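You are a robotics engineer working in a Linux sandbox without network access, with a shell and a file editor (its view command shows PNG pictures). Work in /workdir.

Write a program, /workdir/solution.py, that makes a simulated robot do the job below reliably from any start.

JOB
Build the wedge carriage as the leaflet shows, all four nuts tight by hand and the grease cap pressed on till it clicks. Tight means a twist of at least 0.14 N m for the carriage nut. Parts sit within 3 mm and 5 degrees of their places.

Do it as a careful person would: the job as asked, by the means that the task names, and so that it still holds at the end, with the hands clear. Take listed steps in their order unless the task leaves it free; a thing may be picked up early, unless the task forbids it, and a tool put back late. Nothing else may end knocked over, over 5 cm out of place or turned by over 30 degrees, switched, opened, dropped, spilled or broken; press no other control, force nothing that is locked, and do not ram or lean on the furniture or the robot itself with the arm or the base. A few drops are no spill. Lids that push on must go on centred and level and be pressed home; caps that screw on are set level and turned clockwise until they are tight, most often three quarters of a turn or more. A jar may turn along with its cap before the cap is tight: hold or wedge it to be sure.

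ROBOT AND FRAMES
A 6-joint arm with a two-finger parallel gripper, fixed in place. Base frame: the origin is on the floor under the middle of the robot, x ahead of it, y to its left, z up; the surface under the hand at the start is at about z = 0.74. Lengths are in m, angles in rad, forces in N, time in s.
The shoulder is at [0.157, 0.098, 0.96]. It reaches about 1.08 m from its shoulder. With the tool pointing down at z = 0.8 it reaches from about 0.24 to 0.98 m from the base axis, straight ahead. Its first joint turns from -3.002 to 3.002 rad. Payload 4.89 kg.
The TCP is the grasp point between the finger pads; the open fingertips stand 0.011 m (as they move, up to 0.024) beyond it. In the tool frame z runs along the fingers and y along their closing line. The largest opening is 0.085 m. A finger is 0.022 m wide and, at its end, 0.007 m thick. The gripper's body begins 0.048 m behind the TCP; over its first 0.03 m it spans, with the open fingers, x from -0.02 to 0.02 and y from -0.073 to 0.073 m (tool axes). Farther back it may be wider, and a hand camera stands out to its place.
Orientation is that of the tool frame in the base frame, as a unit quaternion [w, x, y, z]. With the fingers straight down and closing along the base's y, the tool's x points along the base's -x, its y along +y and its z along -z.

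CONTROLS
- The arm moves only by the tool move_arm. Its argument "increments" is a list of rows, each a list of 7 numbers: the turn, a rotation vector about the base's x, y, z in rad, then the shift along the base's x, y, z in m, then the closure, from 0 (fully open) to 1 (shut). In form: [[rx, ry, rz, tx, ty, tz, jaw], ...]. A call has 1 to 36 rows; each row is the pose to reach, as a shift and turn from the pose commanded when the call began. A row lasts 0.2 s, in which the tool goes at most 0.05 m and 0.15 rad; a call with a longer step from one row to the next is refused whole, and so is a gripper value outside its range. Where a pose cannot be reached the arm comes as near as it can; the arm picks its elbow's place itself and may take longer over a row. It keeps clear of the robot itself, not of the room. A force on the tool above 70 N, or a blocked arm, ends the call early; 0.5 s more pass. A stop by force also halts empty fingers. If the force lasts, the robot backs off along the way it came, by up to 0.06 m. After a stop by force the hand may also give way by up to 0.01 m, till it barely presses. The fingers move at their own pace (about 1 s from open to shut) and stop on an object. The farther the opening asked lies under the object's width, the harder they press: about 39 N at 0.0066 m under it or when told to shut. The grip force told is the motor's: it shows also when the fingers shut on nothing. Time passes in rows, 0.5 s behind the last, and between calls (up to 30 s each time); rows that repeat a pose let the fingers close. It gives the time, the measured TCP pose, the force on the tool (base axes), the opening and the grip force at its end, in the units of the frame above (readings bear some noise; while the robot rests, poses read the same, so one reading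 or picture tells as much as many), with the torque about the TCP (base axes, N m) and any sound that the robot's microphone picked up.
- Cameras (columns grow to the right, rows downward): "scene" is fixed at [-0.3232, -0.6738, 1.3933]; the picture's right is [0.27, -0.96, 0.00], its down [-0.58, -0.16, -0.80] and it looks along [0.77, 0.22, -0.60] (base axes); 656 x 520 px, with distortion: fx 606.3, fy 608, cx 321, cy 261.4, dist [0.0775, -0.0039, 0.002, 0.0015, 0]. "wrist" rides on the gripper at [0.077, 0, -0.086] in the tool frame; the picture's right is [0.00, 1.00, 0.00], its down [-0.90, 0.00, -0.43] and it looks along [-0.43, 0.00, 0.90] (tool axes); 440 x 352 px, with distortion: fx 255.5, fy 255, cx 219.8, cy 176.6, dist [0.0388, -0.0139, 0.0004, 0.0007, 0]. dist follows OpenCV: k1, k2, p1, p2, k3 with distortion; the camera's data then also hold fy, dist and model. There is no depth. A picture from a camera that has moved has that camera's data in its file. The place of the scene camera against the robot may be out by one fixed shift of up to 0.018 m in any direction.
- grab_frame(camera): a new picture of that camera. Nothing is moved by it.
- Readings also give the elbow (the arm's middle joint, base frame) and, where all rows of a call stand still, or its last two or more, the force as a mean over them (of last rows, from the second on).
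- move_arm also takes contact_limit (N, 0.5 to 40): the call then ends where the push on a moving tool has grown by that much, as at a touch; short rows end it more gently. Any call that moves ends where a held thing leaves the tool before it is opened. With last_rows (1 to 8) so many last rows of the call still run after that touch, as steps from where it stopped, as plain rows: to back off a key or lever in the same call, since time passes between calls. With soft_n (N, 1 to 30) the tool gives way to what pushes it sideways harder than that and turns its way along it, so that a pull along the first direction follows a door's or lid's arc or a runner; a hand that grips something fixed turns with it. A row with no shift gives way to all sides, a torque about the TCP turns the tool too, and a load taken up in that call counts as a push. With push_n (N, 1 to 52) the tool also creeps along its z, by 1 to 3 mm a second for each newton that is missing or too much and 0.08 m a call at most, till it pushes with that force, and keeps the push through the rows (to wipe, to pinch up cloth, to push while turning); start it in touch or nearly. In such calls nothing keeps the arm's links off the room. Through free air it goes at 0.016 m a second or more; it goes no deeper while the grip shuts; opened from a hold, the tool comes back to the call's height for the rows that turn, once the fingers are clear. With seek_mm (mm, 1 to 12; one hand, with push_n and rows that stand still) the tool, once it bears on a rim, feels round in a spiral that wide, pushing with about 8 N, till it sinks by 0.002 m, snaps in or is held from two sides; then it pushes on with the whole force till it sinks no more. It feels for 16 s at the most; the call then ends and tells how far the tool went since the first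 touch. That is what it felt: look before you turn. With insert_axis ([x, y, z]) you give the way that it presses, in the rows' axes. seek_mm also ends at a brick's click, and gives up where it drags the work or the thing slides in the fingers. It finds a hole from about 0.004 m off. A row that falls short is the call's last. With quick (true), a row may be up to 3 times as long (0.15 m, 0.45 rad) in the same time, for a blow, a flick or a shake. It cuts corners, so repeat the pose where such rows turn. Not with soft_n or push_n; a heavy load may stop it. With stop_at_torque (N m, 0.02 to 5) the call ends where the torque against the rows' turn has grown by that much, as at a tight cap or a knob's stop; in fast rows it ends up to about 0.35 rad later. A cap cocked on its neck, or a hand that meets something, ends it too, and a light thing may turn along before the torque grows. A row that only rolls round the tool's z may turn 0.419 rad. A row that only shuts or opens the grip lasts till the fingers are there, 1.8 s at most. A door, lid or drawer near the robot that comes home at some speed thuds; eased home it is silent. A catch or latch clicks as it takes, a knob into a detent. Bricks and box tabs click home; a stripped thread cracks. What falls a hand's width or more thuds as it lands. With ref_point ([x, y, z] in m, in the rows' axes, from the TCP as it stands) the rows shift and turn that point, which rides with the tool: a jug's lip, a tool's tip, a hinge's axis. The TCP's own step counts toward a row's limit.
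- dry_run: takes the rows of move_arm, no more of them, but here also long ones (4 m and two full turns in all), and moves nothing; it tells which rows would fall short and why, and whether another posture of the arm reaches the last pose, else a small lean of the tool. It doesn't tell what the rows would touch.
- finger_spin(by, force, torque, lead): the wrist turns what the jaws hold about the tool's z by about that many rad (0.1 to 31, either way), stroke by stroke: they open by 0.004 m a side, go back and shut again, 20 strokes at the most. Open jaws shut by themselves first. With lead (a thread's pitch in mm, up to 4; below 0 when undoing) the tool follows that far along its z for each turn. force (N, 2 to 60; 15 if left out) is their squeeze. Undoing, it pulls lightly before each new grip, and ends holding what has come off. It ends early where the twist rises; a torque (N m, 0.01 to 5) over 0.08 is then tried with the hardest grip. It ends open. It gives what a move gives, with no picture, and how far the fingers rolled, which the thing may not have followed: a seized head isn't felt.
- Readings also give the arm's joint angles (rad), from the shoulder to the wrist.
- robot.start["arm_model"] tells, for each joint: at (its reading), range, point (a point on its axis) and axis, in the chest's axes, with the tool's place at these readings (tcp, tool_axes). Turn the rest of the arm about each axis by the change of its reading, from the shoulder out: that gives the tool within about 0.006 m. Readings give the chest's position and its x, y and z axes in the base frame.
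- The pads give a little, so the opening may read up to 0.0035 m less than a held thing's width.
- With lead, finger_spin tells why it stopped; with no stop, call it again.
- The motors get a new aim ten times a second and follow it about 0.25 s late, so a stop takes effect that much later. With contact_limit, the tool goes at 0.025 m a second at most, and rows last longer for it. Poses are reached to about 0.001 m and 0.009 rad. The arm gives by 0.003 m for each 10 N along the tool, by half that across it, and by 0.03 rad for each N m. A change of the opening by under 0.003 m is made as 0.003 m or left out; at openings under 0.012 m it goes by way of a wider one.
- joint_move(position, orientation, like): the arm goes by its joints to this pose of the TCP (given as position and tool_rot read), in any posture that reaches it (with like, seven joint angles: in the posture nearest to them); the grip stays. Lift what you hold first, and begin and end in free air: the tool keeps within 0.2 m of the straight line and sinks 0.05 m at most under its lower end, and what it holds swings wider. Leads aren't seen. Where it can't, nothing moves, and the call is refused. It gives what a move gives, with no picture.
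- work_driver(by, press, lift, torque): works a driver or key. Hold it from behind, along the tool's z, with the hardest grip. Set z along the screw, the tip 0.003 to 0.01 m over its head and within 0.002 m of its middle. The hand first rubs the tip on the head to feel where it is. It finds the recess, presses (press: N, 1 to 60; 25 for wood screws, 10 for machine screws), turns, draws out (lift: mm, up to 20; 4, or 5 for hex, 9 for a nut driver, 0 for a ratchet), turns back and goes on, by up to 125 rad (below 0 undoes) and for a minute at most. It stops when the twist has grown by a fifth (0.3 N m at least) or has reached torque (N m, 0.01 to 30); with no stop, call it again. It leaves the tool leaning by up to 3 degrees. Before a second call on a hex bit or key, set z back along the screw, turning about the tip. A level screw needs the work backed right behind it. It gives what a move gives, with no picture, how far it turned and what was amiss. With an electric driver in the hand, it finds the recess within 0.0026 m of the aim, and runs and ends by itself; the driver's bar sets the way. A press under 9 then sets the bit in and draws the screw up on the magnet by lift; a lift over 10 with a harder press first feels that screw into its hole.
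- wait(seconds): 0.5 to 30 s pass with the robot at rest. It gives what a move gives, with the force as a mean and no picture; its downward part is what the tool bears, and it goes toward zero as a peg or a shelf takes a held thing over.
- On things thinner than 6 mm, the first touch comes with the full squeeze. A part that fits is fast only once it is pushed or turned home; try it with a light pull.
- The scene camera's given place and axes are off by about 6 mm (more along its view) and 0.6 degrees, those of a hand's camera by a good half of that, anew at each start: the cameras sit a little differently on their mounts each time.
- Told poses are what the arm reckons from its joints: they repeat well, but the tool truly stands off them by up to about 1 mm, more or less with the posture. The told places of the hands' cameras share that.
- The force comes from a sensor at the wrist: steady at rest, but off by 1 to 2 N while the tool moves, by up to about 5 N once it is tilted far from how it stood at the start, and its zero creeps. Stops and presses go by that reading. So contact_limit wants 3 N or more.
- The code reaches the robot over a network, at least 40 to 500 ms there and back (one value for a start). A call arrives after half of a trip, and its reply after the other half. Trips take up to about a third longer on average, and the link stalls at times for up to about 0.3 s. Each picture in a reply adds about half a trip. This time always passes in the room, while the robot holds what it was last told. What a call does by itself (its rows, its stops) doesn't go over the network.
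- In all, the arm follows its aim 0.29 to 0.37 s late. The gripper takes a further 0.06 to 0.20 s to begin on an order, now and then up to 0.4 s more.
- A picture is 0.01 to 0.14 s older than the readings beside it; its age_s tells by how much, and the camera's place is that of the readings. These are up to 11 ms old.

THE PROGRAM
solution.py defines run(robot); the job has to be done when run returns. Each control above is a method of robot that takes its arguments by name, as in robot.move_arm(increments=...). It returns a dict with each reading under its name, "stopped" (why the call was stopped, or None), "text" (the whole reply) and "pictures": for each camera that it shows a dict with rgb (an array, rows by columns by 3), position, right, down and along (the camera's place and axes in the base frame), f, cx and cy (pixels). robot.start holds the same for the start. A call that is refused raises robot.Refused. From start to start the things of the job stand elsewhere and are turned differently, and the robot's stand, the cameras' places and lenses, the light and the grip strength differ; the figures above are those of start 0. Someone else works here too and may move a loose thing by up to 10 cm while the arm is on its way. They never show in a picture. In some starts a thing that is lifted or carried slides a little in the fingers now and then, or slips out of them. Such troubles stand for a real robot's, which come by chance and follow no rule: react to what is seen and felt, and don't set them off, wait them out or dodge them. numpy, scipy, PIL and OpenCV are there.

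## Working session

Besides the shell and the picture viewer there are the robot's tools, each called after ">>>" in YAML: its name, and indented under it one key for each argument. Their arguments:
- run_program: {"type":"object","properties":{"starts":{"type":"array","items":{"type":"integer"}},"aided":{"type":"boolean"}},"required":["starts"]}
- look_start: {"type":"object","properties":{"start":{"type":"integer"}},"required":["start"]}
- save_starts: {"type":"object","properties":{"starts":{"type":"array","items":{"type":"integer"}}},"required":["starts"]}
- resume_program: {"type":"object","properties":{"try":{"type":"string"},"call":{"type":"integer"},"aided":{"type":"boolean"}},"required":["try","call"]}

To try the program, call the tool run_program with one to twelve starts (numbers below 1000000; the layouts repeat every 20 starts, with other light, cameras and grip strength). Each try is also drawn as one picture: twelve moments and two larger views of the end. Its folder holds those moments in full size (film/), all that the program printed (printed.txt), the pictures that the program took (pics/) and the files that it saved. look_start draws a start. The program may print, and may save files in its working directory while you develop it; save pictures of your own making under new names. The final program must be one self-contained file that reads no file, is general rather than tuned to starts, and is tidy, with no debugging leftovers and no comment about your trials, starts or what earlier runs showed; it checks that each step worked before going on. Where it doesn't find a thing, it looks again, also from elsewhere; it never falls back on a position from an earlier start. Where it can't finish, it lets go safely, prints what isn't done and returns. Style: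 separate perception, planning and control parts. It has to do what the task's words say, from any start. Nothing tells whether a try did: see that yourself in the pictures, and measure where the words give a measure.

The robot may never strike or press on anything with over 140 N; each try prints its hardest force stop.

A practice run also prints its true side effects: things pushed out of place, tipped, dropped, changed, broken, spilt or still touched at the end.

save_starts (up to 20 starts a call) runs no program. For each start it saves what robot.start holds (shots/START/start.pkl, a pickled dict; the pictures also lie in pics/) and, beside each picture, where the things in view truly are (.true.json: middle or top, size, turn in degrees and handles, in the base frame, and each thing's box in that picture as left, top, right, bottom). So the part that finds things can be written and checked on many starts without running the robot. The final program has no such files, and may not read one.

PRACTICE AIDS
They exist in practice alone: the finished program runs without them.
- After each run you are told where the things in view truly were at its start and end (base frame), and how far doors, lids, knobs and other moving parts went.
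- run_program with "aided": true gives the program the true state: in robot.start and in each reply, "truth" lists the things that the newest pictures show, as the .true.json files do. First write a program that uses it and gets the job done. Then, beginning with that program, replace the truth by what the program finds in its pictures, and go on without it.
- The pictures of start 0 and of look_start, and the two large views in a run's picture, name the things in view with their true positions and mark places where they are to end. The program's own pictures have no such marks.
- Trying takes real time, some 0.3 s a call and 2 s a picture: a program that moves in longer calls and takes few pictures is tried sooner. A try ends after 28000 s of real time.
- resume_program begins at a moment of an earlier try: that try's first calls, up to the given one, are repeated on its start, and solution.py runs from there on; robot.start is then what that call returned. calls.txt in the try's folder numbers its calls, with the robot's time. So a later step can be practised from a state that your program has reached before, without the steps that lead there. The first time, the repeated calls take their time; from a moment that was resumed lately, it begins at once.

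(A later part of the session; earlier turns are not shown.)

View /workdir/tmp/a.png

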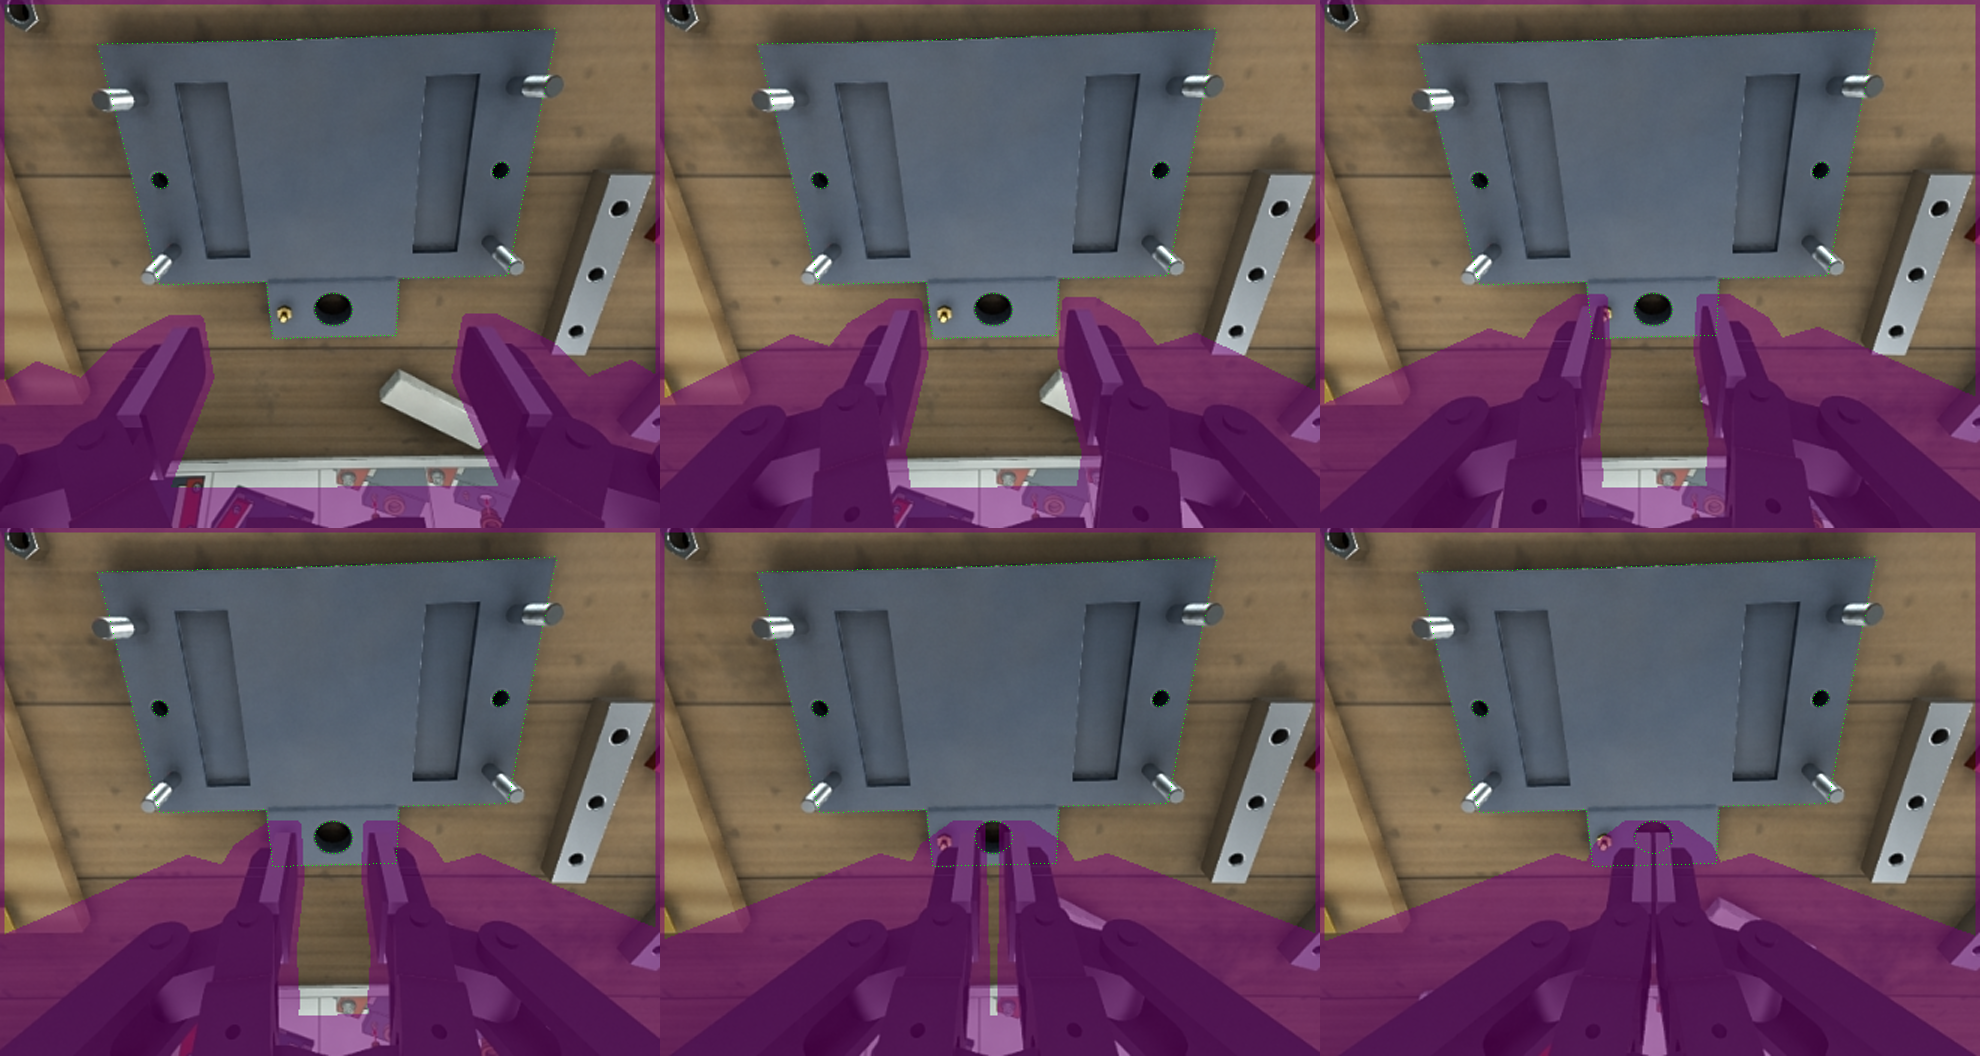

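```bash
cd /workdir && ls && cat src/a_parts.py
```

```text
__pycache__
build.sh
dev.py
exp.py
main.py
meas.py
mont.py
off.py
pics
runs
shots
solution.py
src
start0
tmp
truth.pkl
"""Builds the wedge carriage: pads, dowels, shims, spacers, keepers, washers, nuts, bush, cap.

Sections: geometry, the parts, perception, planning, control, the job.
Lengths are in m and angles in rad. A pose is a 4 x 4 matrix; a part's frame has its origin in
the middle of its underside, z along its axis and x along its length.
"""
import copy
from dataclasses import dataclass, field

import cv2
import numpy as np
from scipy import ndimage
from scipy.optimize import least_squares
from scipy.spatial.transform import Rotation

MM = 0.001
DEG = np.pi / 180
UP = np.array([0.0, 0.0, 1.0])


# ======================================================================================
# Geometry
# ======================================================================================

def turn(vector):
    return Rotation.from_rotvec(vector).as_matrix()


def turn_of(axes):
    return Rotation.from_matrix(axes).as_rotvec()


def make_pose(place=(0, 0, 0), axes=None):
    pose = np.eye(4)
    pose[:3, 3] = place
    if axes is not None:
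        pose[:3, :3] = axes
    return pose


def flat_pose(x, y, z, yaw=0.0):
    return make_pose((x, y, z), turn(yaw * UP))


def shifted(pose, by):
    return make_pose(pose[:3, 3] + by, pose[:3, :3])


def carry(pose, points):
    """Points given in a pose's frame, in the frame around it."""
    return np.asarray(points) @ pose[:3, :3].T + pose[:3, 3]


def inverse(pose):
    return make_pose(-pose[:3, 3] @ pose[:3, :3], pose[:3, :3].T)


def heading(yaw):
    return np.array([np.cos(yaw), np.sin(yaw), 0.0])


def bearing(vector):
    return float(np.arctan2(vector[1], vector[0]))


def wrap(angle, period=2 * np.pi):
    return (angle + period / 2) % period - period / 2


def apart(a, b):
    """The distance of two points, seen from above."""
    return float(np.hypot(a[0] - b[0], a[1] - b[1]))


def ring(radius, z, x=0.0, y=0.0, corners=32):
    angles = np.arange(corners) * 2 * np.pi / corners
    return np.c_[x + radius * np.cos(angles), y + radius * np.sin(angles), np.full(corners, z)]


def drum(radius, low, high, x=0.0, y=0.0, corners=32):
    return np.vstack([ring(radius, z, x, y, corners) for z in (low, high)])


def block(length, width, low, high, x=0.0, y=0.0):
    return np.array([(x + i * length / 2, y + j * width / 2, z)
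                     for z in (low, high) for i, j in ((-1, -1), (1, -1), (1, 1), (-1, 1))])


# ======================================================================================
# The parts
# ======================================================================================

# A pixel's tone is (warmth, redness, lightness), all against the wood's. A cue tells which
# way the tone changes from beside a face onto it.
COLD, GOLD, RED = (-1.0, 0.0, 0.0), (1.0, 0.0, 0.0), (0.0, 1.0, 0.0)
LIGHT, DARK, ANY = (0.0, 0.0, 1.0), (0.0, 0.0, -0.6), (0.0, 0.0, 0.0)


@dataclass
class Face:
    """A convex piece whose outline shows in a picture. A mark lies flat on another piece."""
    corners: np.ndarray
    cue: tuple
    mark: bool = False


@dataclass
class Kind:
    name: str
    count: int
    size: tuple
    colour: str
    faces: list
    period: float = 0.0     # the turn about z after which it looks the same; 0 if round

    @property
    def height(self):
        return self.size[2]

    @property
    def is_bar(self):
        return self.size[0] > 2 * self.size[1]


def holes(xs, y, z, radius, cue=DARK):
    return [Face(ring(radius, z, x, y), cue, mark=True) for x in xs]


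BENCH_Z = 0.74
PLATE_TOP = 15 * MM
STUD_TOP = 58.5 * MM
STUD_X, STUD_Y = 108 * MM, 48 * MM
POCKET_X = 72 * MM
BORE = (0.0, 100 * MM)
NIPPLE = (36 * MM, 100 * MM)
KEEPER_HOLES_Y = 8 * MM
BOARD_TOP = 14 * MM
STUDS = [(i * STUD_X, j * STUD_Y) for i in (-1, 1) for j in (-1, 1)]

PLATE = Kind("carriage plate", 1, (0.25, 0.15, PLATE_TOP), "blue", [
    Face(block(0.25, 0.15, 0, PLATE_TOP), COLD),
    Face(block(0.096, 0.08, 0, PLATE_TOP, 0, 0.085), COLD),
    *holes([BORE[0]], BORE[1], PLATE_TOP, 14.15 * MM),
    *holes([-STUD_X, STUD_X], 0, PLATE_TOP, 5.1 * MM)], 2 * np.pi)
PAD = Kind("wear pad", 2, (0.11, 0.03, 12.5 * MM), "grey", [
    Face(block(0.11, 0.03, 0, 12.3 * MM), LIGHT)], np.pi)
DOWEL = Kind("dowel pin", 2, (0.01, 0.01, 0.028), "grey", [Face(ring(4.7 * MM, 27.5 * MM), COLD)])
SHIM = Kind("brass shim", 2, (0.14, 0.026, 1.5 * MM), "gold", [
    Face(block(0.14, 0.026, 0.5 * MM, 1.5 * MM), GOLD),
    *holes([-STUD_Y, 0, STUD_Y], 0, 1.5 * MM, 5.5 * MM, COLD)], np.pi)
SPACER = Kind("spacer bar", 2, (0.14, 0.026, 0.018), "grey", [
    Face(block(0.14, 0.026, 17.8 * MM, 17.8 * MM), COLD),
    *holes([-STUD_Y, 0, STUD_Y], 0, 17.6 * MM, 5.35 * MM)], np.pi)
KEEPER = Kind("keeper bar", 2, (0.14, 0.042, 0.01), "red", [
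    Face(block(0.14, 0.042, 0, 0.01), RED),
    *holes([-STUD_Y, STUD_Y], KEEPER_HOLES_Y, 9.8 * MM, 5.5 * MM)], 2 * np.pi)
WASHER = Kind("thick washer", 4, (0.025, 0.025, 0.004), "grey", [Face(drum(12.5 * MM, 0, 0.004), COLD)])
NUT = Kind("carriage nut", 4, (19.6 * MM, 0.017, 0.01), "grey", [
    Face(ring(9.85 * MM, 0.01, corners=6), COLD), *holes([0], 0, 0.01, 5.25 * MM)], np.pi / 3)
BUSH = Kind("flanged bush", 1, (0.036, 0.036, 22.5 * MM), "gold", [
    Face(drum(0.018, 21 * MM, 22 * MM), GOLD), *holes([0], 0, 22 * MM, 10.05 * MM)])
CAP = Kind("grease cap", 1, (0.014, 0.014, 0.012), "gold", [Face(drum(0.007, 0, 0.012), GOLD)])
```

```bash
cd /workdir && cat src/b_see.py && cat exp.py off.py dev.py build.sh
```

```text
# ======================================================================================
# Perception
# ======================================================================================

def finger_reach(opening):
    """How far the fingertips stand beyond the TCP at this opening."""
    link = 57 * MM
    return 24.3 * MM - link + np.sqrt(link ** 2 - (opening / 2 - 5.3 * MM) ** 2)


def finger_hulls(opening):
    """Convex pieces, in the tool's frame, that hold the fingers and their links."""
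    tip, half = finger_reach(opening), opening / 2
    pieces = [[(12, half - 0.6 * MM, tip + MM), (12, half + 9 * MM, tip + MM),
               (14, half + 17 * MM, tip - 16 * MM), (14, half + 20 * MM, tip - 40 * MM),
               (12, half - 0.6 * MM, tip - 40 * MM)],
              [(20, half - 2 * MM, tip - 42 * MM), (20, half + 26 * MM, tip - 30 * MM),
               (20, 78 * MM, -45 * MM), (20, 78 * MM, -70 * MM), (20, min(half, 22 * MM) - 2 * MM, -70 * MM)]]
    hulls = [np.array([(sign * x * MM, side * y, z) for x, y, z in piece for sign in (-1, 1)])
             for piece in pieces for side in (-1, 1)]
    return hulls + [block(0.04, 0.06, -0.05, -0.06)]


class Picture:
    """A picture of the wrist camera, with the camera's pose and the pixels' tones."""

    def __init__(self, shot, tool, mount, opening):
        self.rgb = shot["rgb"].astype(np.float32)
        self.focal = np.array([shot["f"], shot.get("fy", shot["f"])])
        self.middle = np.array([shot["cx"], shot["cy"]])
        self.dist = np.array(shot.get("dist", np.zeros(5)), float)
        self.tool = tool
        self.pose = tool @ mount
        self.free = np.zeros(self.rgb.shape[:2], np.uint8)
        self.free[3:-3, 3:-3] = 1
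        self.free = self.without([carry(tool, hull) for hull in finger_hulls(opening)]).free
        self.tone = self._tones(opening)

    @property
    def place(self):
        return self.pose[:3, 3]

    def _tones(self, opening):
        """Tones against the wood's, which is told from the floor's by the fingers' grey."""
        logs = np.log(cv2.GaussianBlur(self.rgb, (0, 0), 0.7) + 4)
        tone = np.dstack([logs[..., 0] - logs[..., 2], logs[..., 0] - logs[..., 1], logs.mean(2)])
        pads = [(0.011, side * (opening / 2 + 3 * MM), finger_reach(opening) - back)
                for side in (-1, 1) for back in np.linspace(0.008, 0.032, 12)]
        grey = np.median(sample(tone, self.project(carry(self.tool, pads))), axis=0)
        seen = tone[::3, ::3][self.free[::3, ::3] > 0]
        over = seen - grey
        woody = seen[(over[:, 0] > 0.12) & (over[:, 0] < 0.7) & (over[:, 1] > 0.03)
                     & (over[:, 1] < 0.35) & (over[:, 2] > -0.7)]
        if len(woody) < 0.04 * len(seen):
            return tone - (grey + (0.47, 0.18, 0.27)).astype(np.float32)
        warmth = np.percentile(woody[:, 0], 70)
        for _ in range(4):
            wood = np.median(woody[abs(woody[:, 0] - warmth) < 0.08], axis=0)
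            warmth = wood[0]
        return tone - wood

    def project(self, points, pose=None):
        """Pixels of points; those far outside the view land outside the picture."""
        pose = self.pose if pose is None else pose
        local = (np.asarray(points) - pose[:3, 3]) @ pose[:3, :3]
        depth = np.maximum(local[..., 2], np.hypot(local[..., 0], local[..., 1]) / 1.6 + 1e-9)
        x, y = local[..., 0] / depth, local[..., 1] / depth
        k1, k2, p1, p2, k3 = self.dist
        r2 = x * x + y * y
        gain = 1 + r2 * (k1 + r2 * (k2 + r2 * k3))
        return np.stack([x * gain + 2 * p1 * x * y + p2 * (r2 + 2 * x * x),
                         y * gain + p1 * (r2 + 2 * y * y) + 2 * p2 * x * y], -1) * self.focal + self.middle

    def shows(self, pixels):
        return sample(self.free, pixels, cv2.INTER_NEAREST) > 0

    def without(self, hulls, margin=2):
        """The same picture with what lies behind these convex pieces left out."""
        other = copy.copy(self)
        other.free = self.free.copy()
        for hull in hulls:
            outline = cv2.convexHull(np.round(self.project(hull)).astype(np.int32))
            cv2.fillConvexPoly(other.free, outline, 0)
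            cv2.polylines(other.free, [outline], True, 0, 2 * margin)
        return other

    def from_tool(self):
        """The same picture with the tool's frame as the world: for what the hand holds."""
        other = copy.copy(self)
        other.pose, other.tool = inverse(self.tool) @ self.pose, np.eye(4)
        return other


def sample(image, pixels, how=cv2.INTER_LINEAR):
    """The image's values at pixels given as an array of shape (n, 2) or (n, m, 2)."""
    grid = np.asarray(pixels, np.float32)
    values = cv2.remap(image, grid if grid.ndim == 3 else grid[None], None, how)
    return values if grid.ndim == 3 else values[0]


# ---- fitting a part's edges -----------------------------------------------------------

def outline_points(faces, pose, picture, spacing=2.5):
    """Points along the edges that show: (in the part's frame, pixels, outward normals, face)."""
    outlines = []
    for face in faces:
        pixels = picture.project(carry(pose, face.corners)).astype(np.float32)
        order = cv2.convexHull(pixels, returnPoints=False).ravel()
        outlines.append((face.corners[order], pixels[order]))
    eye = carry(inverse(pose), picture.place)
    found = []
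    for index, (face, (corners, pixels)) in enumerate(zip(faces, outlines)):
        if face.mark and (eye[2] - corners[0, 2]) * (1 if corners[0, 2] > 0 else -1) < 0:
            continue
        steps = np.roll(pixels, -1, 0) - pixels
        lengths = np.linalg.norm(steps, axis=1) + 1e-6
        ends = np.cumsum(lengths)
        count = int(np.clip(ends[-1] / spacing, 12, 260))
        along = (np.arange(count) + 0.5) * ends[-1] / count
        side = np.searchsorted(ends, along)
        share = 1 - (ends[side] - along) / lengths[side]
        points = corners[side] + share[:, None] * (np.roll(corners, -1, 0) - corners)[side]
        at = picture.project(carry(pose, points))
        normals = steps[side][:, ::-1] * (1, -1) / lengths[side, None]
        keep = np.ones(count, bool)
        for other, (_, cover) in zip(faces, outlines):
            if other is not face and not other.mark and not face.mark:
                keep &= [cv2.pointPolygonTest(cover, tuple(p), True) < -1 for p in at.tolist()]
        found.append((points[keep], at[keep], normals[keep], np.full(keep.sum(), index)))
    return [np.concatenate(column) for column in zip(*found)]


@dataclass
class Edges:
    """Where a picture has edges near a part's outline."""
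    points: np.ndarray
    pixels: np.ndarray
    normals: np.ndarray
    face: np.ndarray
    tried: np.ndarray       # the face of each point that was in view
    total: int

    def errors(self, picture, pose, camera=None):
        return ((picture.project(carry(pose, self.points), camera) - self.pixels) * self.normals).sum(1)


def find_edges(faces, pose, picture, reach):
    """For each outline point, the clearest edge of the right kind within reach pixels of it."""
    points, pixels, normals, face = outline_points(faces, pose, picture)
    total = len(points)
    inside = picture.shows(pixels - normals) & picture.shows(pixels + normals) if total else []
    points, pixels, normals, face = points[inside], pixels[inside], normals[inside], face[inside]
    if not len(points):
        return Edges(points, pixels, normals, face, face, total)
    offsets = np.arange(-reach - 1.5, reach + 1.51, 0.25)
    line = pixels[:, None] + offsets[None, :, None] * normals[:, None]
    sideways = normals[:, None, ::-1] * (1, -1)
    colour = sum(sample(picture.rgb, line + k * sideways, cv2.INTER_CUBIC) for k in (-1, 0, 1)) / 3
    tone = sum(sample(picture.tone, line + k * sideways) for k in (-0.7, 0.7)) / 2
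    strength = np.linalg.norm(colour[:, 8:-2] - colour[:, 2:-8], axis=2)
    cues = np.array([f.cue for f in faces])[face]
    suits = (((tone[:, :-10] - tone[:, 10:]) * cues[:, None]).sum(2) > 0.06) | ~cues.any(1)[:, None]
    offsets = offsets[5:-5]
    before, here, after = strength[:, :-2], strength[:, 1:-1], strength[:, 2:]
    peaks = (here >= before) & (here > after) & (here > 6) & suits[:, 1:-1]
    worth = peaks * here * np.exp(-0.5 * (offsets[1:-1] / reach) ** 2)
    best, rows = worth.argmax(1), np.arange(len(points))
    a, b, c = before[rows, best], here[rows, best], after[rows, best]
    offset = offsets[1:-1][best] + 0.125 * (a - c) / np.minimum(a - 2 * b + c, -1e-6)
    hit = worth[rows, best] > 0
    return Edges(points[hit], (pixels + offset[:, None] * normals)[hit], normals[hit], face[hit], face, total)


def nudged(pose, change, pivot=(0, 0, 0)):
    """A pose shifted by change[:3] and turned by change[3:] about a point of its own."""
    centre = carry(pose, pivot)
    axes = turn(change[3:])
    return make_pose(centre + change[:3] + axes @ (pose[:3, 3] - centre), axes @ pose[:3, :3])


def robust_solve(errors, count, softness):
    """Gauss-Newton over unknowns scaled to their expected size; far-off errors count little."""
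    x = np.zeros(count)
    for _ in range(4):
        now = errors(x)
        slope = np.column_stack([(errors(x + 1e-3 * step) - now) / 1e-3 for step in np.eye(count)])
        weight = 1 / (1 + (now / softness) ** 2)
        x -= np.linalg.solve(slope.T @ (slope * weight[:, None]) + np.eye(count), slope.T @ (weight * now) + x)
    return x


@dataclass
class Fit:
    pose: np.ndarray
    match: float        # the share of the outline in view that lies on edges
    worst: float        # the same for the face that does worst
    seen: float         # the share of the outline that is in view


def fit_shape(faces, pose, pictures, spread, reaches=(6, 3, 1.5, 1.5)):
    """Moves a pose till the outline lies on the edges; spread says how free its six axes are."""
    spread = np.asarray(spread, float)
    free = np.diag(spread)[:, spread > 0]
    pivot = faces[0].corners.mean(0)
    start, change = pose, np.zeros(free.shape[1])
    for reach in reaches:
        edges = [find_edges(faces, pose, picture, reach) for picture in pictures]

        def errors(x):
            tried = nudged(start, free @ (change + x), pivot)
            return np.concatenate([e.errors(p, tried) for e, p in zip(edges, pictures)] + [change + x])

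        change = change + robust_solve(errors, len(change), max(0.35, reach / 4))
        pose = nudged(start, free @ change, pivot)
    good = np.concatenate([e.face[abs(e.errors(p, pose)) < 0.9] for e, p in zip(edges, pictures)])
    tried = np.concatenate([e.tried for e in edges])
    shares = [np.sum(good == k) / np.sum(tried == k) for k in set(tried) if np.sum(tried == k) >= 8]
    return Fit(pose, len(good) / max(len(tried), 1), min(shares, default=0.0),
               len(tried) / max(sum(e.total for e in edges), 1))


def fit_mount(plate, pictures):
    """The camera's true pose on the hand, and the plate's, from pictures of the plate."""
    mount = inverse(pictures[0].tool) @ pictures[0].pose
    spread = np.array([0.01, 0.01, 0.004, 0, 0, 0.05, 0.01, 0.01, 0.01, 0.02, 0.02, 0.02])
    for reach in (8, 5, 3, 1.5, 1.5):
        edges = [find_edges(PLATE.faces, plate, picture, reach) for picture in pictures]

        def errors(x):
            there, camera = nudged(plate, (x * spread)[:6]), nudged(mount, (x * spread)[6:])
            return np.concatenate([e.errors(p, there, p.tool @ camera) for e, p in zip(edges, pictures)])

        change = robust_solve(errors, 12, max(0.35, reach / 3)) * spread
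        plate, mount = nudged(plate, change[:6]), nudged(mount, change[6:])
        for picture in pictures:
            picture.pose = picture.tool @ mount
    match = np.sum(abs(errors(change / np.maximum(spread, 1e-9) * 0)) < 0.9) / sum(len(e.tried) for e in edges)
    return mount, plate, match


# ---- maps of the bench ----------------------------------------------------------------

def ramp(value, low, high):
    return np.clip((value - low) / (high - low), 0, 1)


def colours(tone):
    """How much each pixel is of each colour, from 0 to 1."""
    warmth, redness, lightness = tone[..., 0], tone[..., 1], tone[..., 2]
    lit = ramp(lightness, -1.5, -1.0)
    red = ramp(redness, 0.25, 0.45)
    return {"blue": ramp(-warmth, 0.5, 0.62),
            "grey": ramp(-warmth, 0.14, 0.34) * lit,
            "white": ramp(-warmth, 0.2, 0.34) * ramp(lightness, 0.1, 0.4),
            "red": red,
            "gold": ramp(warmth, 0.16, 0.36) * (1 - red) * lit,
            "wood": ramp(-abs(warmth), -0.22, -0.13) * (1 - red) * lit,
            "dark": ramp(-lightness, 0.6, 1.2)}


class TopView:
    """Pictures laid over each other on one level, so that what lies on that level is sharp."""

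    def __init__(self, pictures, centre, half, z, cell):
        self.z, self.cell = z, cell
        self.corner = np.asarray(centre[:2]) - half
        steps = np.arange(0, 2 * half, cell)
        xs, ys = np.meshgrid(self.corner[0] + steps, self.corner[1] + steps)
        points = np.dstack([xs, ys, np.full_like(xs, z)]).astype(np.float32)
        total, self.weight = {}, np.zeros(xs.shape, np.float32)
        for picture in pictures:
            distance = np.linalg.norm(points - picture.place.astype(np.float32), axis=2)
            near = distance < 2.2 * (picture.place[2] - z)
            if not near.any():
                continue
            box = ndimage.find_objects(near.astype(np.uint8))[0]
            pixels = picture.project(points[box])
            weight = (picture.shows(pixels) & near[box]) * (0.3 / distance[box]) ** 6
            self.weight[box] += weight
            for name, value in colours(sample(picture.tone, pixels)).items():
                total.setdefault(name, np.zeros_like(self.weight))[box] += weight * value
        self.known = (self.weight > 0).astype(np.float32)
        self.maps = {name: total.get(name, 0) / (self.weight + 1e-12) for name in colours(np.zeros(3))}

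    def place_of(self, row, column):
        return np.r_[self.corner + np.array([column, row]) * self.cell, self.z]

    def cell_of(self, points):
        return (np.asarray(points)[..., :2] - self.corner) / self.cell

    def stencil(self, hulls, yaw, margin=0.0):
        """The footprint of convex pieces, grown by a margin, as a square mask about their origin."""
        half = int((max(np.hypot(*h[:, :2].T).max() for h in hulls) + 0.02) / self.cell) + 1
        mask = np.zeros((2 * half + 1, 2 * half + 1), np.uint8)
        for hull in hulls:
            cells = carry(flat_pose(0, 0, 0, yaw), hull)[:, :2] / self.cell + half
            cv2.fillConvexPoly(mask, cv2.convexHull(np.round(cells * 16).astype(np.int32)), 1, shift=4)
        return (ndimage.distance_transform_edt(1 - mask) * self.cell <= margin).astype(np.float32)

    def mean_under(self, values, stencil):
        return cv2.filter2D(values.astype(np.float32), -1, stencil / stencil.sum(), borderType=cv2.BORDER_CONSTANT)

    def peaks(self, score, least, distance):
        """The cells where a score peaks, best first and no two of them close."""
        score, found = score.copy(), []
        while score.max() > least and len(found) < 40:
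            row, column = np.unravel_index(score.argmax(), score.shape)
            found.append((float(score[row, column]), int(row), int(column)))
            cv2.circle(score, (int(column), int(row)), int(distance / self.cell), -1, -1)
        return found

    def matches(self, hulls, colour, period, step, least, distance):
        """(score, place, yaw) where a footprint is of this colour and its surroundings are not."""
        yaws = np.arange(0, period - 1e-6, step) if period else [0.0]
        values, scores = self.maps[colour], []
        for yaw in yaws:
            inner = self.stencil(hulls, yaw)
            around = self.stencil(hulls, yaw, 0.012) - self.stencil(hulls, yaw, 0.003)
            scores.append(self.mean_under(values, inner) - self.mean_under(values, around))
        which = np.argmax(scores, 0)
        return [(score, self.place_of(row, column), yaws[which[row, column]])
                for score, row, column in self.peaks(np.max(scores, 0), least, distance)]
import numpy as np, pickle, time, json
from scipy.spatial.transform import Rotation as R
def rot(q): return R.from_quat([q[1],q[2],q[3],q[0]])
def ori(yaw,lean=(0,0,0)): return R.from_rotvec(lean)*R.from_euler('z',yaw)*R.from_quat([0,1,0,0])
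class Arm:
    def __init__(s, robot):
        s.r=robot; s.o=robot.start; s.p=np.array(robot.start['position']); s.jaw=0.; s.yaw=0.; s.lean=np.zeros(3); s.log=[]
    def go(s,p,yaw=None,lean=(0,0,0),jaw=None,**kw):
        p=np.array(p,float); yaw=s.yaw if yaw is None else yaw; jaw=s.jaw if jaw is None else jaw; lean=np.array(lean,float)
        d=p-s.p; n=int(max(1,np.ceil(np.linalg.norm(d)/0.045),np.ceil((abs(yaw-s.yaw)+np.linalg.norm(lean-s.lean))/0.14)))
        R0=ori(s.yaw,s.lean)
        rows=[list((ori(s.yaw+(yaw-s.yaw)*k/n,s.lean+(lean-s.lean)*k/n)*R0.inv()).as_rotvec())+list(d*k/n)+[jaw] for k in range(1,n+1)]
        o=s.r.move_arm(increments=[[float(x) for x in r] for r in rows],**kw)
        if o['stopped']: print(o['text'])
        s.p=p; s.yaw=yaw; s.lean=lean; s.jaw=jaw; s.o=o
        return o
    def snap(s,tag,cam='wrist'):
        o=s.r.grab_frame(camera=cam); s.log.append((tag,o['pictures'][cam],{k:v for k,v in s.o.items() if k not in('pictures',)},o.get('truth'))); return o
import glob,pickle,json,time
from main import *
from dev import tile
np.set_printoptions(precision=4,suppress=True,linewidth=200)
NOM=make_pose((0.077,0,-0.0855),np.array([[0,1,0],[-0.9026,0,-0.4304],[-0.4304,0,0.9026]]).T)
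NOM[:3,:3]=Rotation.from_matrix(NOM[:3,:3]).as_matrix()
def toolof(w,d):
    Rc=Rotation.from_matrix(np.c_[w['right'],w['down'],w['along']]).as_matrix()
    return make_pose(d['position'],Rc@NOM[:3,:3].T)
def pics(L,tag,mount=NOM): return [Picture(w,toolof(w,d),mount,d['width']) for t,w,d,*_ in L if t==tag]
def survey(s): return pickle.load(open(glob.glob(f'runs/00[45]_start{s}/log.pkl')[0],'rb'))
def truth(s): return json.load(open(f'shots/{s%20}/pics/000_scene.true.json'))['things']
def show(p,items=(),s=2,dim=True):
    im=np.clip(p.rgb[:,:,::-1],0,255).astype(np.uint8).copy()
    if dim: im[p.free==0]=im[p.free==0]//2+np.array([60,0,60],np.uint8)
    im=cv2.resize(im,None,fx=s,fy=s,interpolation=cv2.INTER_CUBIC)
    for faces,pose in items:
        for u in outline_points(faces,pose,p)[1]: cv2.circle(im,tuple(np.round((u+0.5)*s-0.5).astype(int).tolist()),1 if s>2 else 0,(0,255,0),-1)
    return im
import numpy as np, cv2, pickle, json
from scipy.spatial.transform import Rotation as Rot
np.set_printoptions(precision=4,suppress=True,linewidth=200)
def loadpic(base):
    d=json.load(open(base+'.json')); d={k:(np.array(v) if isinstance(v,list) else v) for k,v in d.items()}
    d['rgb']=cv2.imread(base+'.png')[:,:,::-1].copy(); return d
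def proj(w,P,dR=None,dp=None):
    Rc=np.c_[w['right'],w['down'],w['along']]; p=np.array(w['position'],float)
    if dp is not None: p=p+Rc@dp
    if dR is not None: Rc=Rc@Rot.from_rotvec(dR).as_matrix()
    c=(P-p)@Rc; x=c[...,0]/c[...,2]; y=c[...,1]/c[...,2]; k1,k2,p1,p2,k3=w['dist']; r2=x*x+y*y
    g=1+k1*r2+k2*r2*r2
    return np.stack([w['f']*(x*g+2*p1*x*y+p2*(r2+2*x*x))+w['cx'],w['fy']*(y*g+p1*(r2+2*y*y)+2*p2*x*y)+w['cy']],-1)
def ortho(w,c,yaw,hx,hy,res,grid=0.01,**kw):
    xs=np.arange(-hx,hx,res); ys=np.arange(hy,-hy,-res); X,Y=np.meshgrid(xs,ys)
    ex=np.array([np.cos(yaw),np.sin(yaw),0]); ey=np.array([-ex[1],ex[0],0])
    uv=proj(w,np.array(c)+X[...,None]*ex+Y[...,None]*ey,**kw).astype(np.float32)
    im=cv2.remap(np.ascontiguousarray(w['rgb'][:,:,::-1]),uv[...,0],uv[...,1],cv2.INTER_CUBIC)
    if grid:
        for x in np.arange(-int(hx/grid),int(hx/grid)+1)*grid:
            for y in np.arange(-int(hy/grid),int(hy/grid)+1)*grid:
                cv2.circle(im,(int(round((x+hx)/res)),int(round((hy-y)/res))),1 if (x or y) else 3,(0,255,0),-1)
    return im
def tile(ims,cols):
    h=max(i.shape[0] for i in ims);w=max(i.shape[1] for i in ims)
    ims=[cv2.copyMakeBorder(i,0,h-i.shape[0],0,w-i.shape[1],0) for i in ims]
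    while len(ims)%cols: ims.append(np.zeros_like(ims[0]))
    return np.vstack([np.hstack(ims[i:i+cols]) for i in range(0,len(ims),cols)])
def big(w,s=2): return cv2.resize(np.ascontiguousarray(w['rgb'][:,:,::-1]),None,fx=s,fy=s,interpolation=cv2.INTER_CUBIC)
#!/bin/bash
cd /workdir; cat src/[a-z]_*.py > main.py
```

View /workdir/start0/pics/000_scene.png

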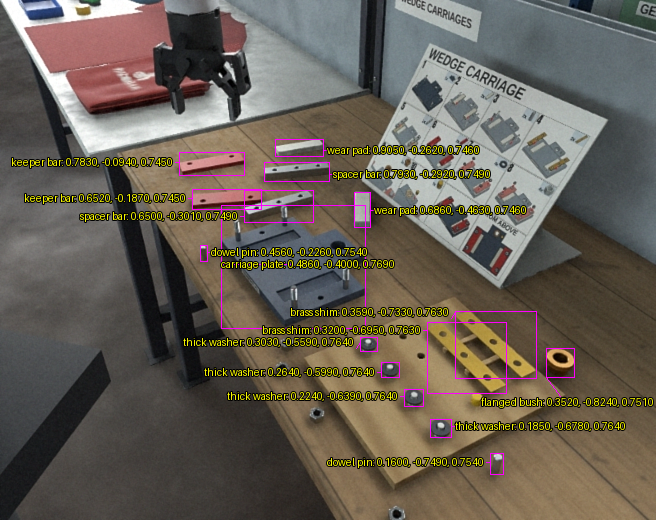

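```bash
cd /workdir && ls runs runs/003_start0 tmp && cat runs/003_start0/solution.py 2>/dev/null | head -80; cat solution.py; python -c "
import json
for t in json.load(open('shots/0/pics/000_scene.true.json'))['things']: print(t)
"
```

```text
runs:
002_start0
003_start0
004_start100
004_start101
004_start102
004_start103
004_start104
004_start105
004_start106
004_start107
004_start108
004_start109
005_start110
005_start111
005_start112
005_start113
005_start114
005_start115
005_start116
005_start117
005_start118
005_start119

runs/003_start0:
calls.txt
film
film.png
log.pkl
pics
printed.txt
solution.py

tmp:
a.png
b.png
c.png
col.py
m0.png
m1.png
m2.png
m2.py
mos.py
mount0.pkl
par.pkl
t1.py
tr.py
import numpy as np, pickle, os, time, json
from scipy.spatial.transform import Rotation as R, Slerp

def rot(q): return R.from_quat([q[1],q[2],q[3],q[0]])
class Arm:
    def __init__(s, robot):
        s.r=robot; s.p=np.array(robot.start['position']); s.R=rot(robot.start['tool_rot']); s.jaw=0.; s.yaw=0
    def go(s,p,Rn=None,jaw=None,**kw):
        p=np.array(p,float); Rn=s.R if Rn is None else Rn; jaw=s.jaw if jaw is None else jaw
        rv=(Rn*s.R.inv()).as_rotvec(); d=p-s.p
        n=int(max(1,np.ceil(np.linalg.norm(d)/0.045),np.ceil(np.linalg.norm(rv)/0.14)))
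        rows=[list(rv*k/n)+list(d*k/n)+[jaw] for k in range(1,n+1)]
        o=s.r.move_arm(increments=[[float(x) for x in r] for r in rows],**kw)
        print('move',np.round(p,4),np.round((np.array(o['position'])-p)*1000,1),np.round((rot(o['tool_rot'])*Rn.inv()).as_rotvec(),4),o['width'],o['stopped'],o['contact_force'],o['joint angles'])
        s.p=p; s.R=Rn; s.jaw=jaw; s.o=o
        return o
def down(yaw): return R.from_euler('z',yaw)*R.from_quat([0,1,0,0])
def run(robot):
    a=Arm(robot); log=[]
    def snap(tag,cam='wrist'):
        o=robot.grab_frame(camera=cam); log.append((tag,o['pictures'][cam],{k:v for k,v in a.o.items() if k!='pictures'})); return o
    c=np.array([0.486,-0.4,0.76])
    def fl(y): f=np.array([np.cos(y),np.sin(y),0]); return f,np.array([-f[1],f[0],0])
    for yd in (45,-45,-135,-205,-135,-45,45,105):
        yaw=np.radians(yd); f,l=fl(yaw)
        a.go(c+[0,0,0.17],down(yaw)); snap('plate')
        if yd in (-45,):
            snap('scene','scene')
    yaw=np.radians(-45); f,l=fl(yaw)
    a.go(c+[0,0,0.17],down(np.radians(30)))
    for dl,df in ((0.09,0.04),(0.09,-0.03),(-0.09,-0.03),(-0.09,0.04),(0,0.10)):
        a.go(c+[0,0,0.08]+l*dl+f*df,down(yaw)); snap('plate')
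    for t in (0.4,0.8):
        a.go(c+[0,0,0.15]-f*0.15*t,R.from_rotvec(-l*t)*down(yaw)); snap('plate')
    for t in (0.5,-0.5):
        a.go(c+[0,0,0.15]-l*0.15*t,R.from_rotvec(f*t)*down(yaw)); snap('plate')
    a.go(c+[0,0,0.15],down(yaw))
    for j in (0.2,0.4,0.6,0.7,0.8,0.9,1.0,0.0):
        a.go(a.p,None,j); a.o=robot.wait(seconds=1.0); print(j,a.o['width']); snap('jaw')
    for tag,p in (('spacer',[0.65,-0.301,0.758]),('keeper',[0.652,-0.187,0.75]),('pad',[0.686,-0.463,0.753]),('dowel',[0.456,-0.226,0.768]),('nut',[0.287,-0.439,0.75]),('washer',[0.264,-0.599,0.766]),('shim',[0.32,-0.695,0.763]),('cap',[0.245,-0.735,0.77]),('bush',[0.352,-0.824,0.763])):
        p=np.array(p)
        for yd,h,df in ((-90,0.08,0.0),(0,0.08,0.0),(-45,0.045,0.05),(-45,0.04,-0.01)):
            yaw=np.radians(yd); f,l=fl(yaw)
            if tag in('bush',) and df>0.02: df=0.02
            if yd==-90: a.go(np.r_[a.p[:2],0.86]); a.go(np.r_[p[:2],0.86],down(yaw))
            a.go(p+[0,0,h]+f*df,down(yaw)); snap(tag)
    pickle.dump(log,open('log.pkl','wb'))
import sys; sys.path.insert(0,'/workdir')
from exp import *
def run(robot):
    a=Arm(robot); t=time.time()
    pl=[x for x in robot.start['truth'] if x['name']=='carriage plate'][0]
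    c=np.array(pl['centre']); b0=np.arctan2(c[1],c[0]-0.06)
    k=0
    for db in np.radians([-55,-33,-11,11,33,55]):
        b=b0+db; f=np.array([np.cos(b),np.sin(b),0]); l=np.array([-f[1],f[0],0])
        ring=[(0.42,0),(0.62,0),(0.70,0.35)]
        for r,le in ring[::1 if k%2==0 else -1]:
            a.go(f*r+[0.06,0,0.98],b,-l*le); a.snap('survey')
        k+=1
    for dy in (-2.0,-0.7,0.7,2.0):
        a.go([c[0],c[1],0.93],b0+dy); a.snap('plate')
    pickle.dump(a.log,open('log.pkl','wb')); print(time.time()-t)
{'name': 'carriage plate', 'centre': [0.486, -0.4, 0.769], 'size': [0.25, 0.2, 0.059], 'yaw': -134.0, 'tilt': 0, 'foot_top_z': [0.74, 0.799], 'box': [221, 205, 365, 328]}
{'name': 'wear pad', 'centre': [0.686, -0.463, 0.746], 'size': [0.03, 0.11, 0.013], 'yaw': -77.0, 'tilt': 0, 'foot_top_z': [0.74, 0.753], 'box': [354, 192, 370, 227]}
{'name': 'dowel pin', 'centre': [0.456, -0.226, 0.754], 'size': [0.01, 0.01, 0.028], 'yaw': -49.0, 'tilt': 0, 'foot_top_z': [0.74, 0.768], 'box': [200, 245, 207, 261]}
{'name': 'brass shim', 'centre': [0.32, -0.695, 0.763], 'size': [0.026, 0.14, 0.002], 'yaw': -45.0, 'tilt': 0, 'foot_top_z': [0.762, 0.763], 'box': [427, 322, 506, 393]}
{'name': 'spacer bar', 'centre': [0.65, -0.301, 0.749], 'size': [0.026, 0.14, 0.018], 'yaw': -136.0, 'tilt': 0, 'foot_top_z': [0.74, 0.758], 'box': [244, 190, 313, 222]}
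{'name': 'keeper bar', 'centre': [0.652, -0.187, 0.745], 'size': [0.042, 0.14, 0.01], 'yaw': -156.0, 'tilt': 0, 'foot_top_z': [0.74, 0.75], 'box': [192, 189, 261, 209]}
{'name': 'thick washer', 'centre': [0.303, -0.559, 0.764], 'size': [0.025, 0.025, 0.004], 'yaw': -135.0, 'tilt': 0, 'foot_top_z': [0.762, 0.766], 'box': [360, 337, 377, 351]}
{'name': 'thick washer', 'centre': [0.264, -0.599, 0.764], 'size': [0.025, 0.025, 0.004], 'yaw': -135.0, 'tilt': 0, 'foot_top_z': [0.762, 0.766], 'box': [381, 362, 399, 377]}
{'name': 'wear pad', 'centre': [0.905, -0.262, 0.746], 'size': [0.03, 0.11, 0.013], 'yaw': -145.0, 'tilt': 0, 'foot_top_z': [0.74, 0.753], 'box': [275, 139, 323, 156]}
{'name': 'dowel pin', 'centre': [0.16, -0.749, 0.754], 'size': [0.01, 0.01, 0.028], 'yaw': 44.0, 'tilt': 0, 'foot_top_z': [0.74, 0.768], 'box': [490, 453, 503, 474]}
{'name': 'brass shim', 'centre': [0.359, -0.733, 0.763], 'size': [0.026, 0.14, 0.002], 'yaw': -45.0, 'tilt': 0, 'foot_top_z': [0.762, 0.763], 'box': [455, 311, 536, 378]}
{'name': 'spacer bar', 'centre': [0.793, -0.292, 0.749], 'size': [0.026, 0.14, 0.018], 'yaw': 27.0, 'tilt': 0, 'foot_top_z': [0.74, 0.758], 'box': [264, 162, 329, 181]}
{'name': 'keeper bar', 'centre': [0.783, -0.094, 0.745], 'size': [0.042, 0.14, 0.01], 'yaw': 37.0, 'tilt': 0, 'foot_top_z': [0.74, 0.75], 'box': [179, 152, 244, 175]}
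{'name': 'thick washer', 'centre': [0.224, -0.639, 0.764], 'size': [0.025, 0.025, 0.004], 'yaw': -135.0, 'tilt': 0, 'foot_top_z': [0.762, 0.766], 'box': [404, 389, 423, 406]}
{'name': 'thick washer', 'centre': [0.185, -0.678, 0.764], 'size': [0.025, 0.025, 0.004], 'yaw': -135.0, 'tilt': 0, 'foot_top_z': [0.762, 0.766], 'box': [430, 419, 451, 437]}
{'name': 'flanged bush', 'centre': [0.352, -0.824, 0.751], 'size': [0.036, 0.036, 0.023], 'yaw': 110.0, 'tilt': 0, 'foot_top_z': [0.74, 0.763], 'box': [546, 348, 574, 377]}
```

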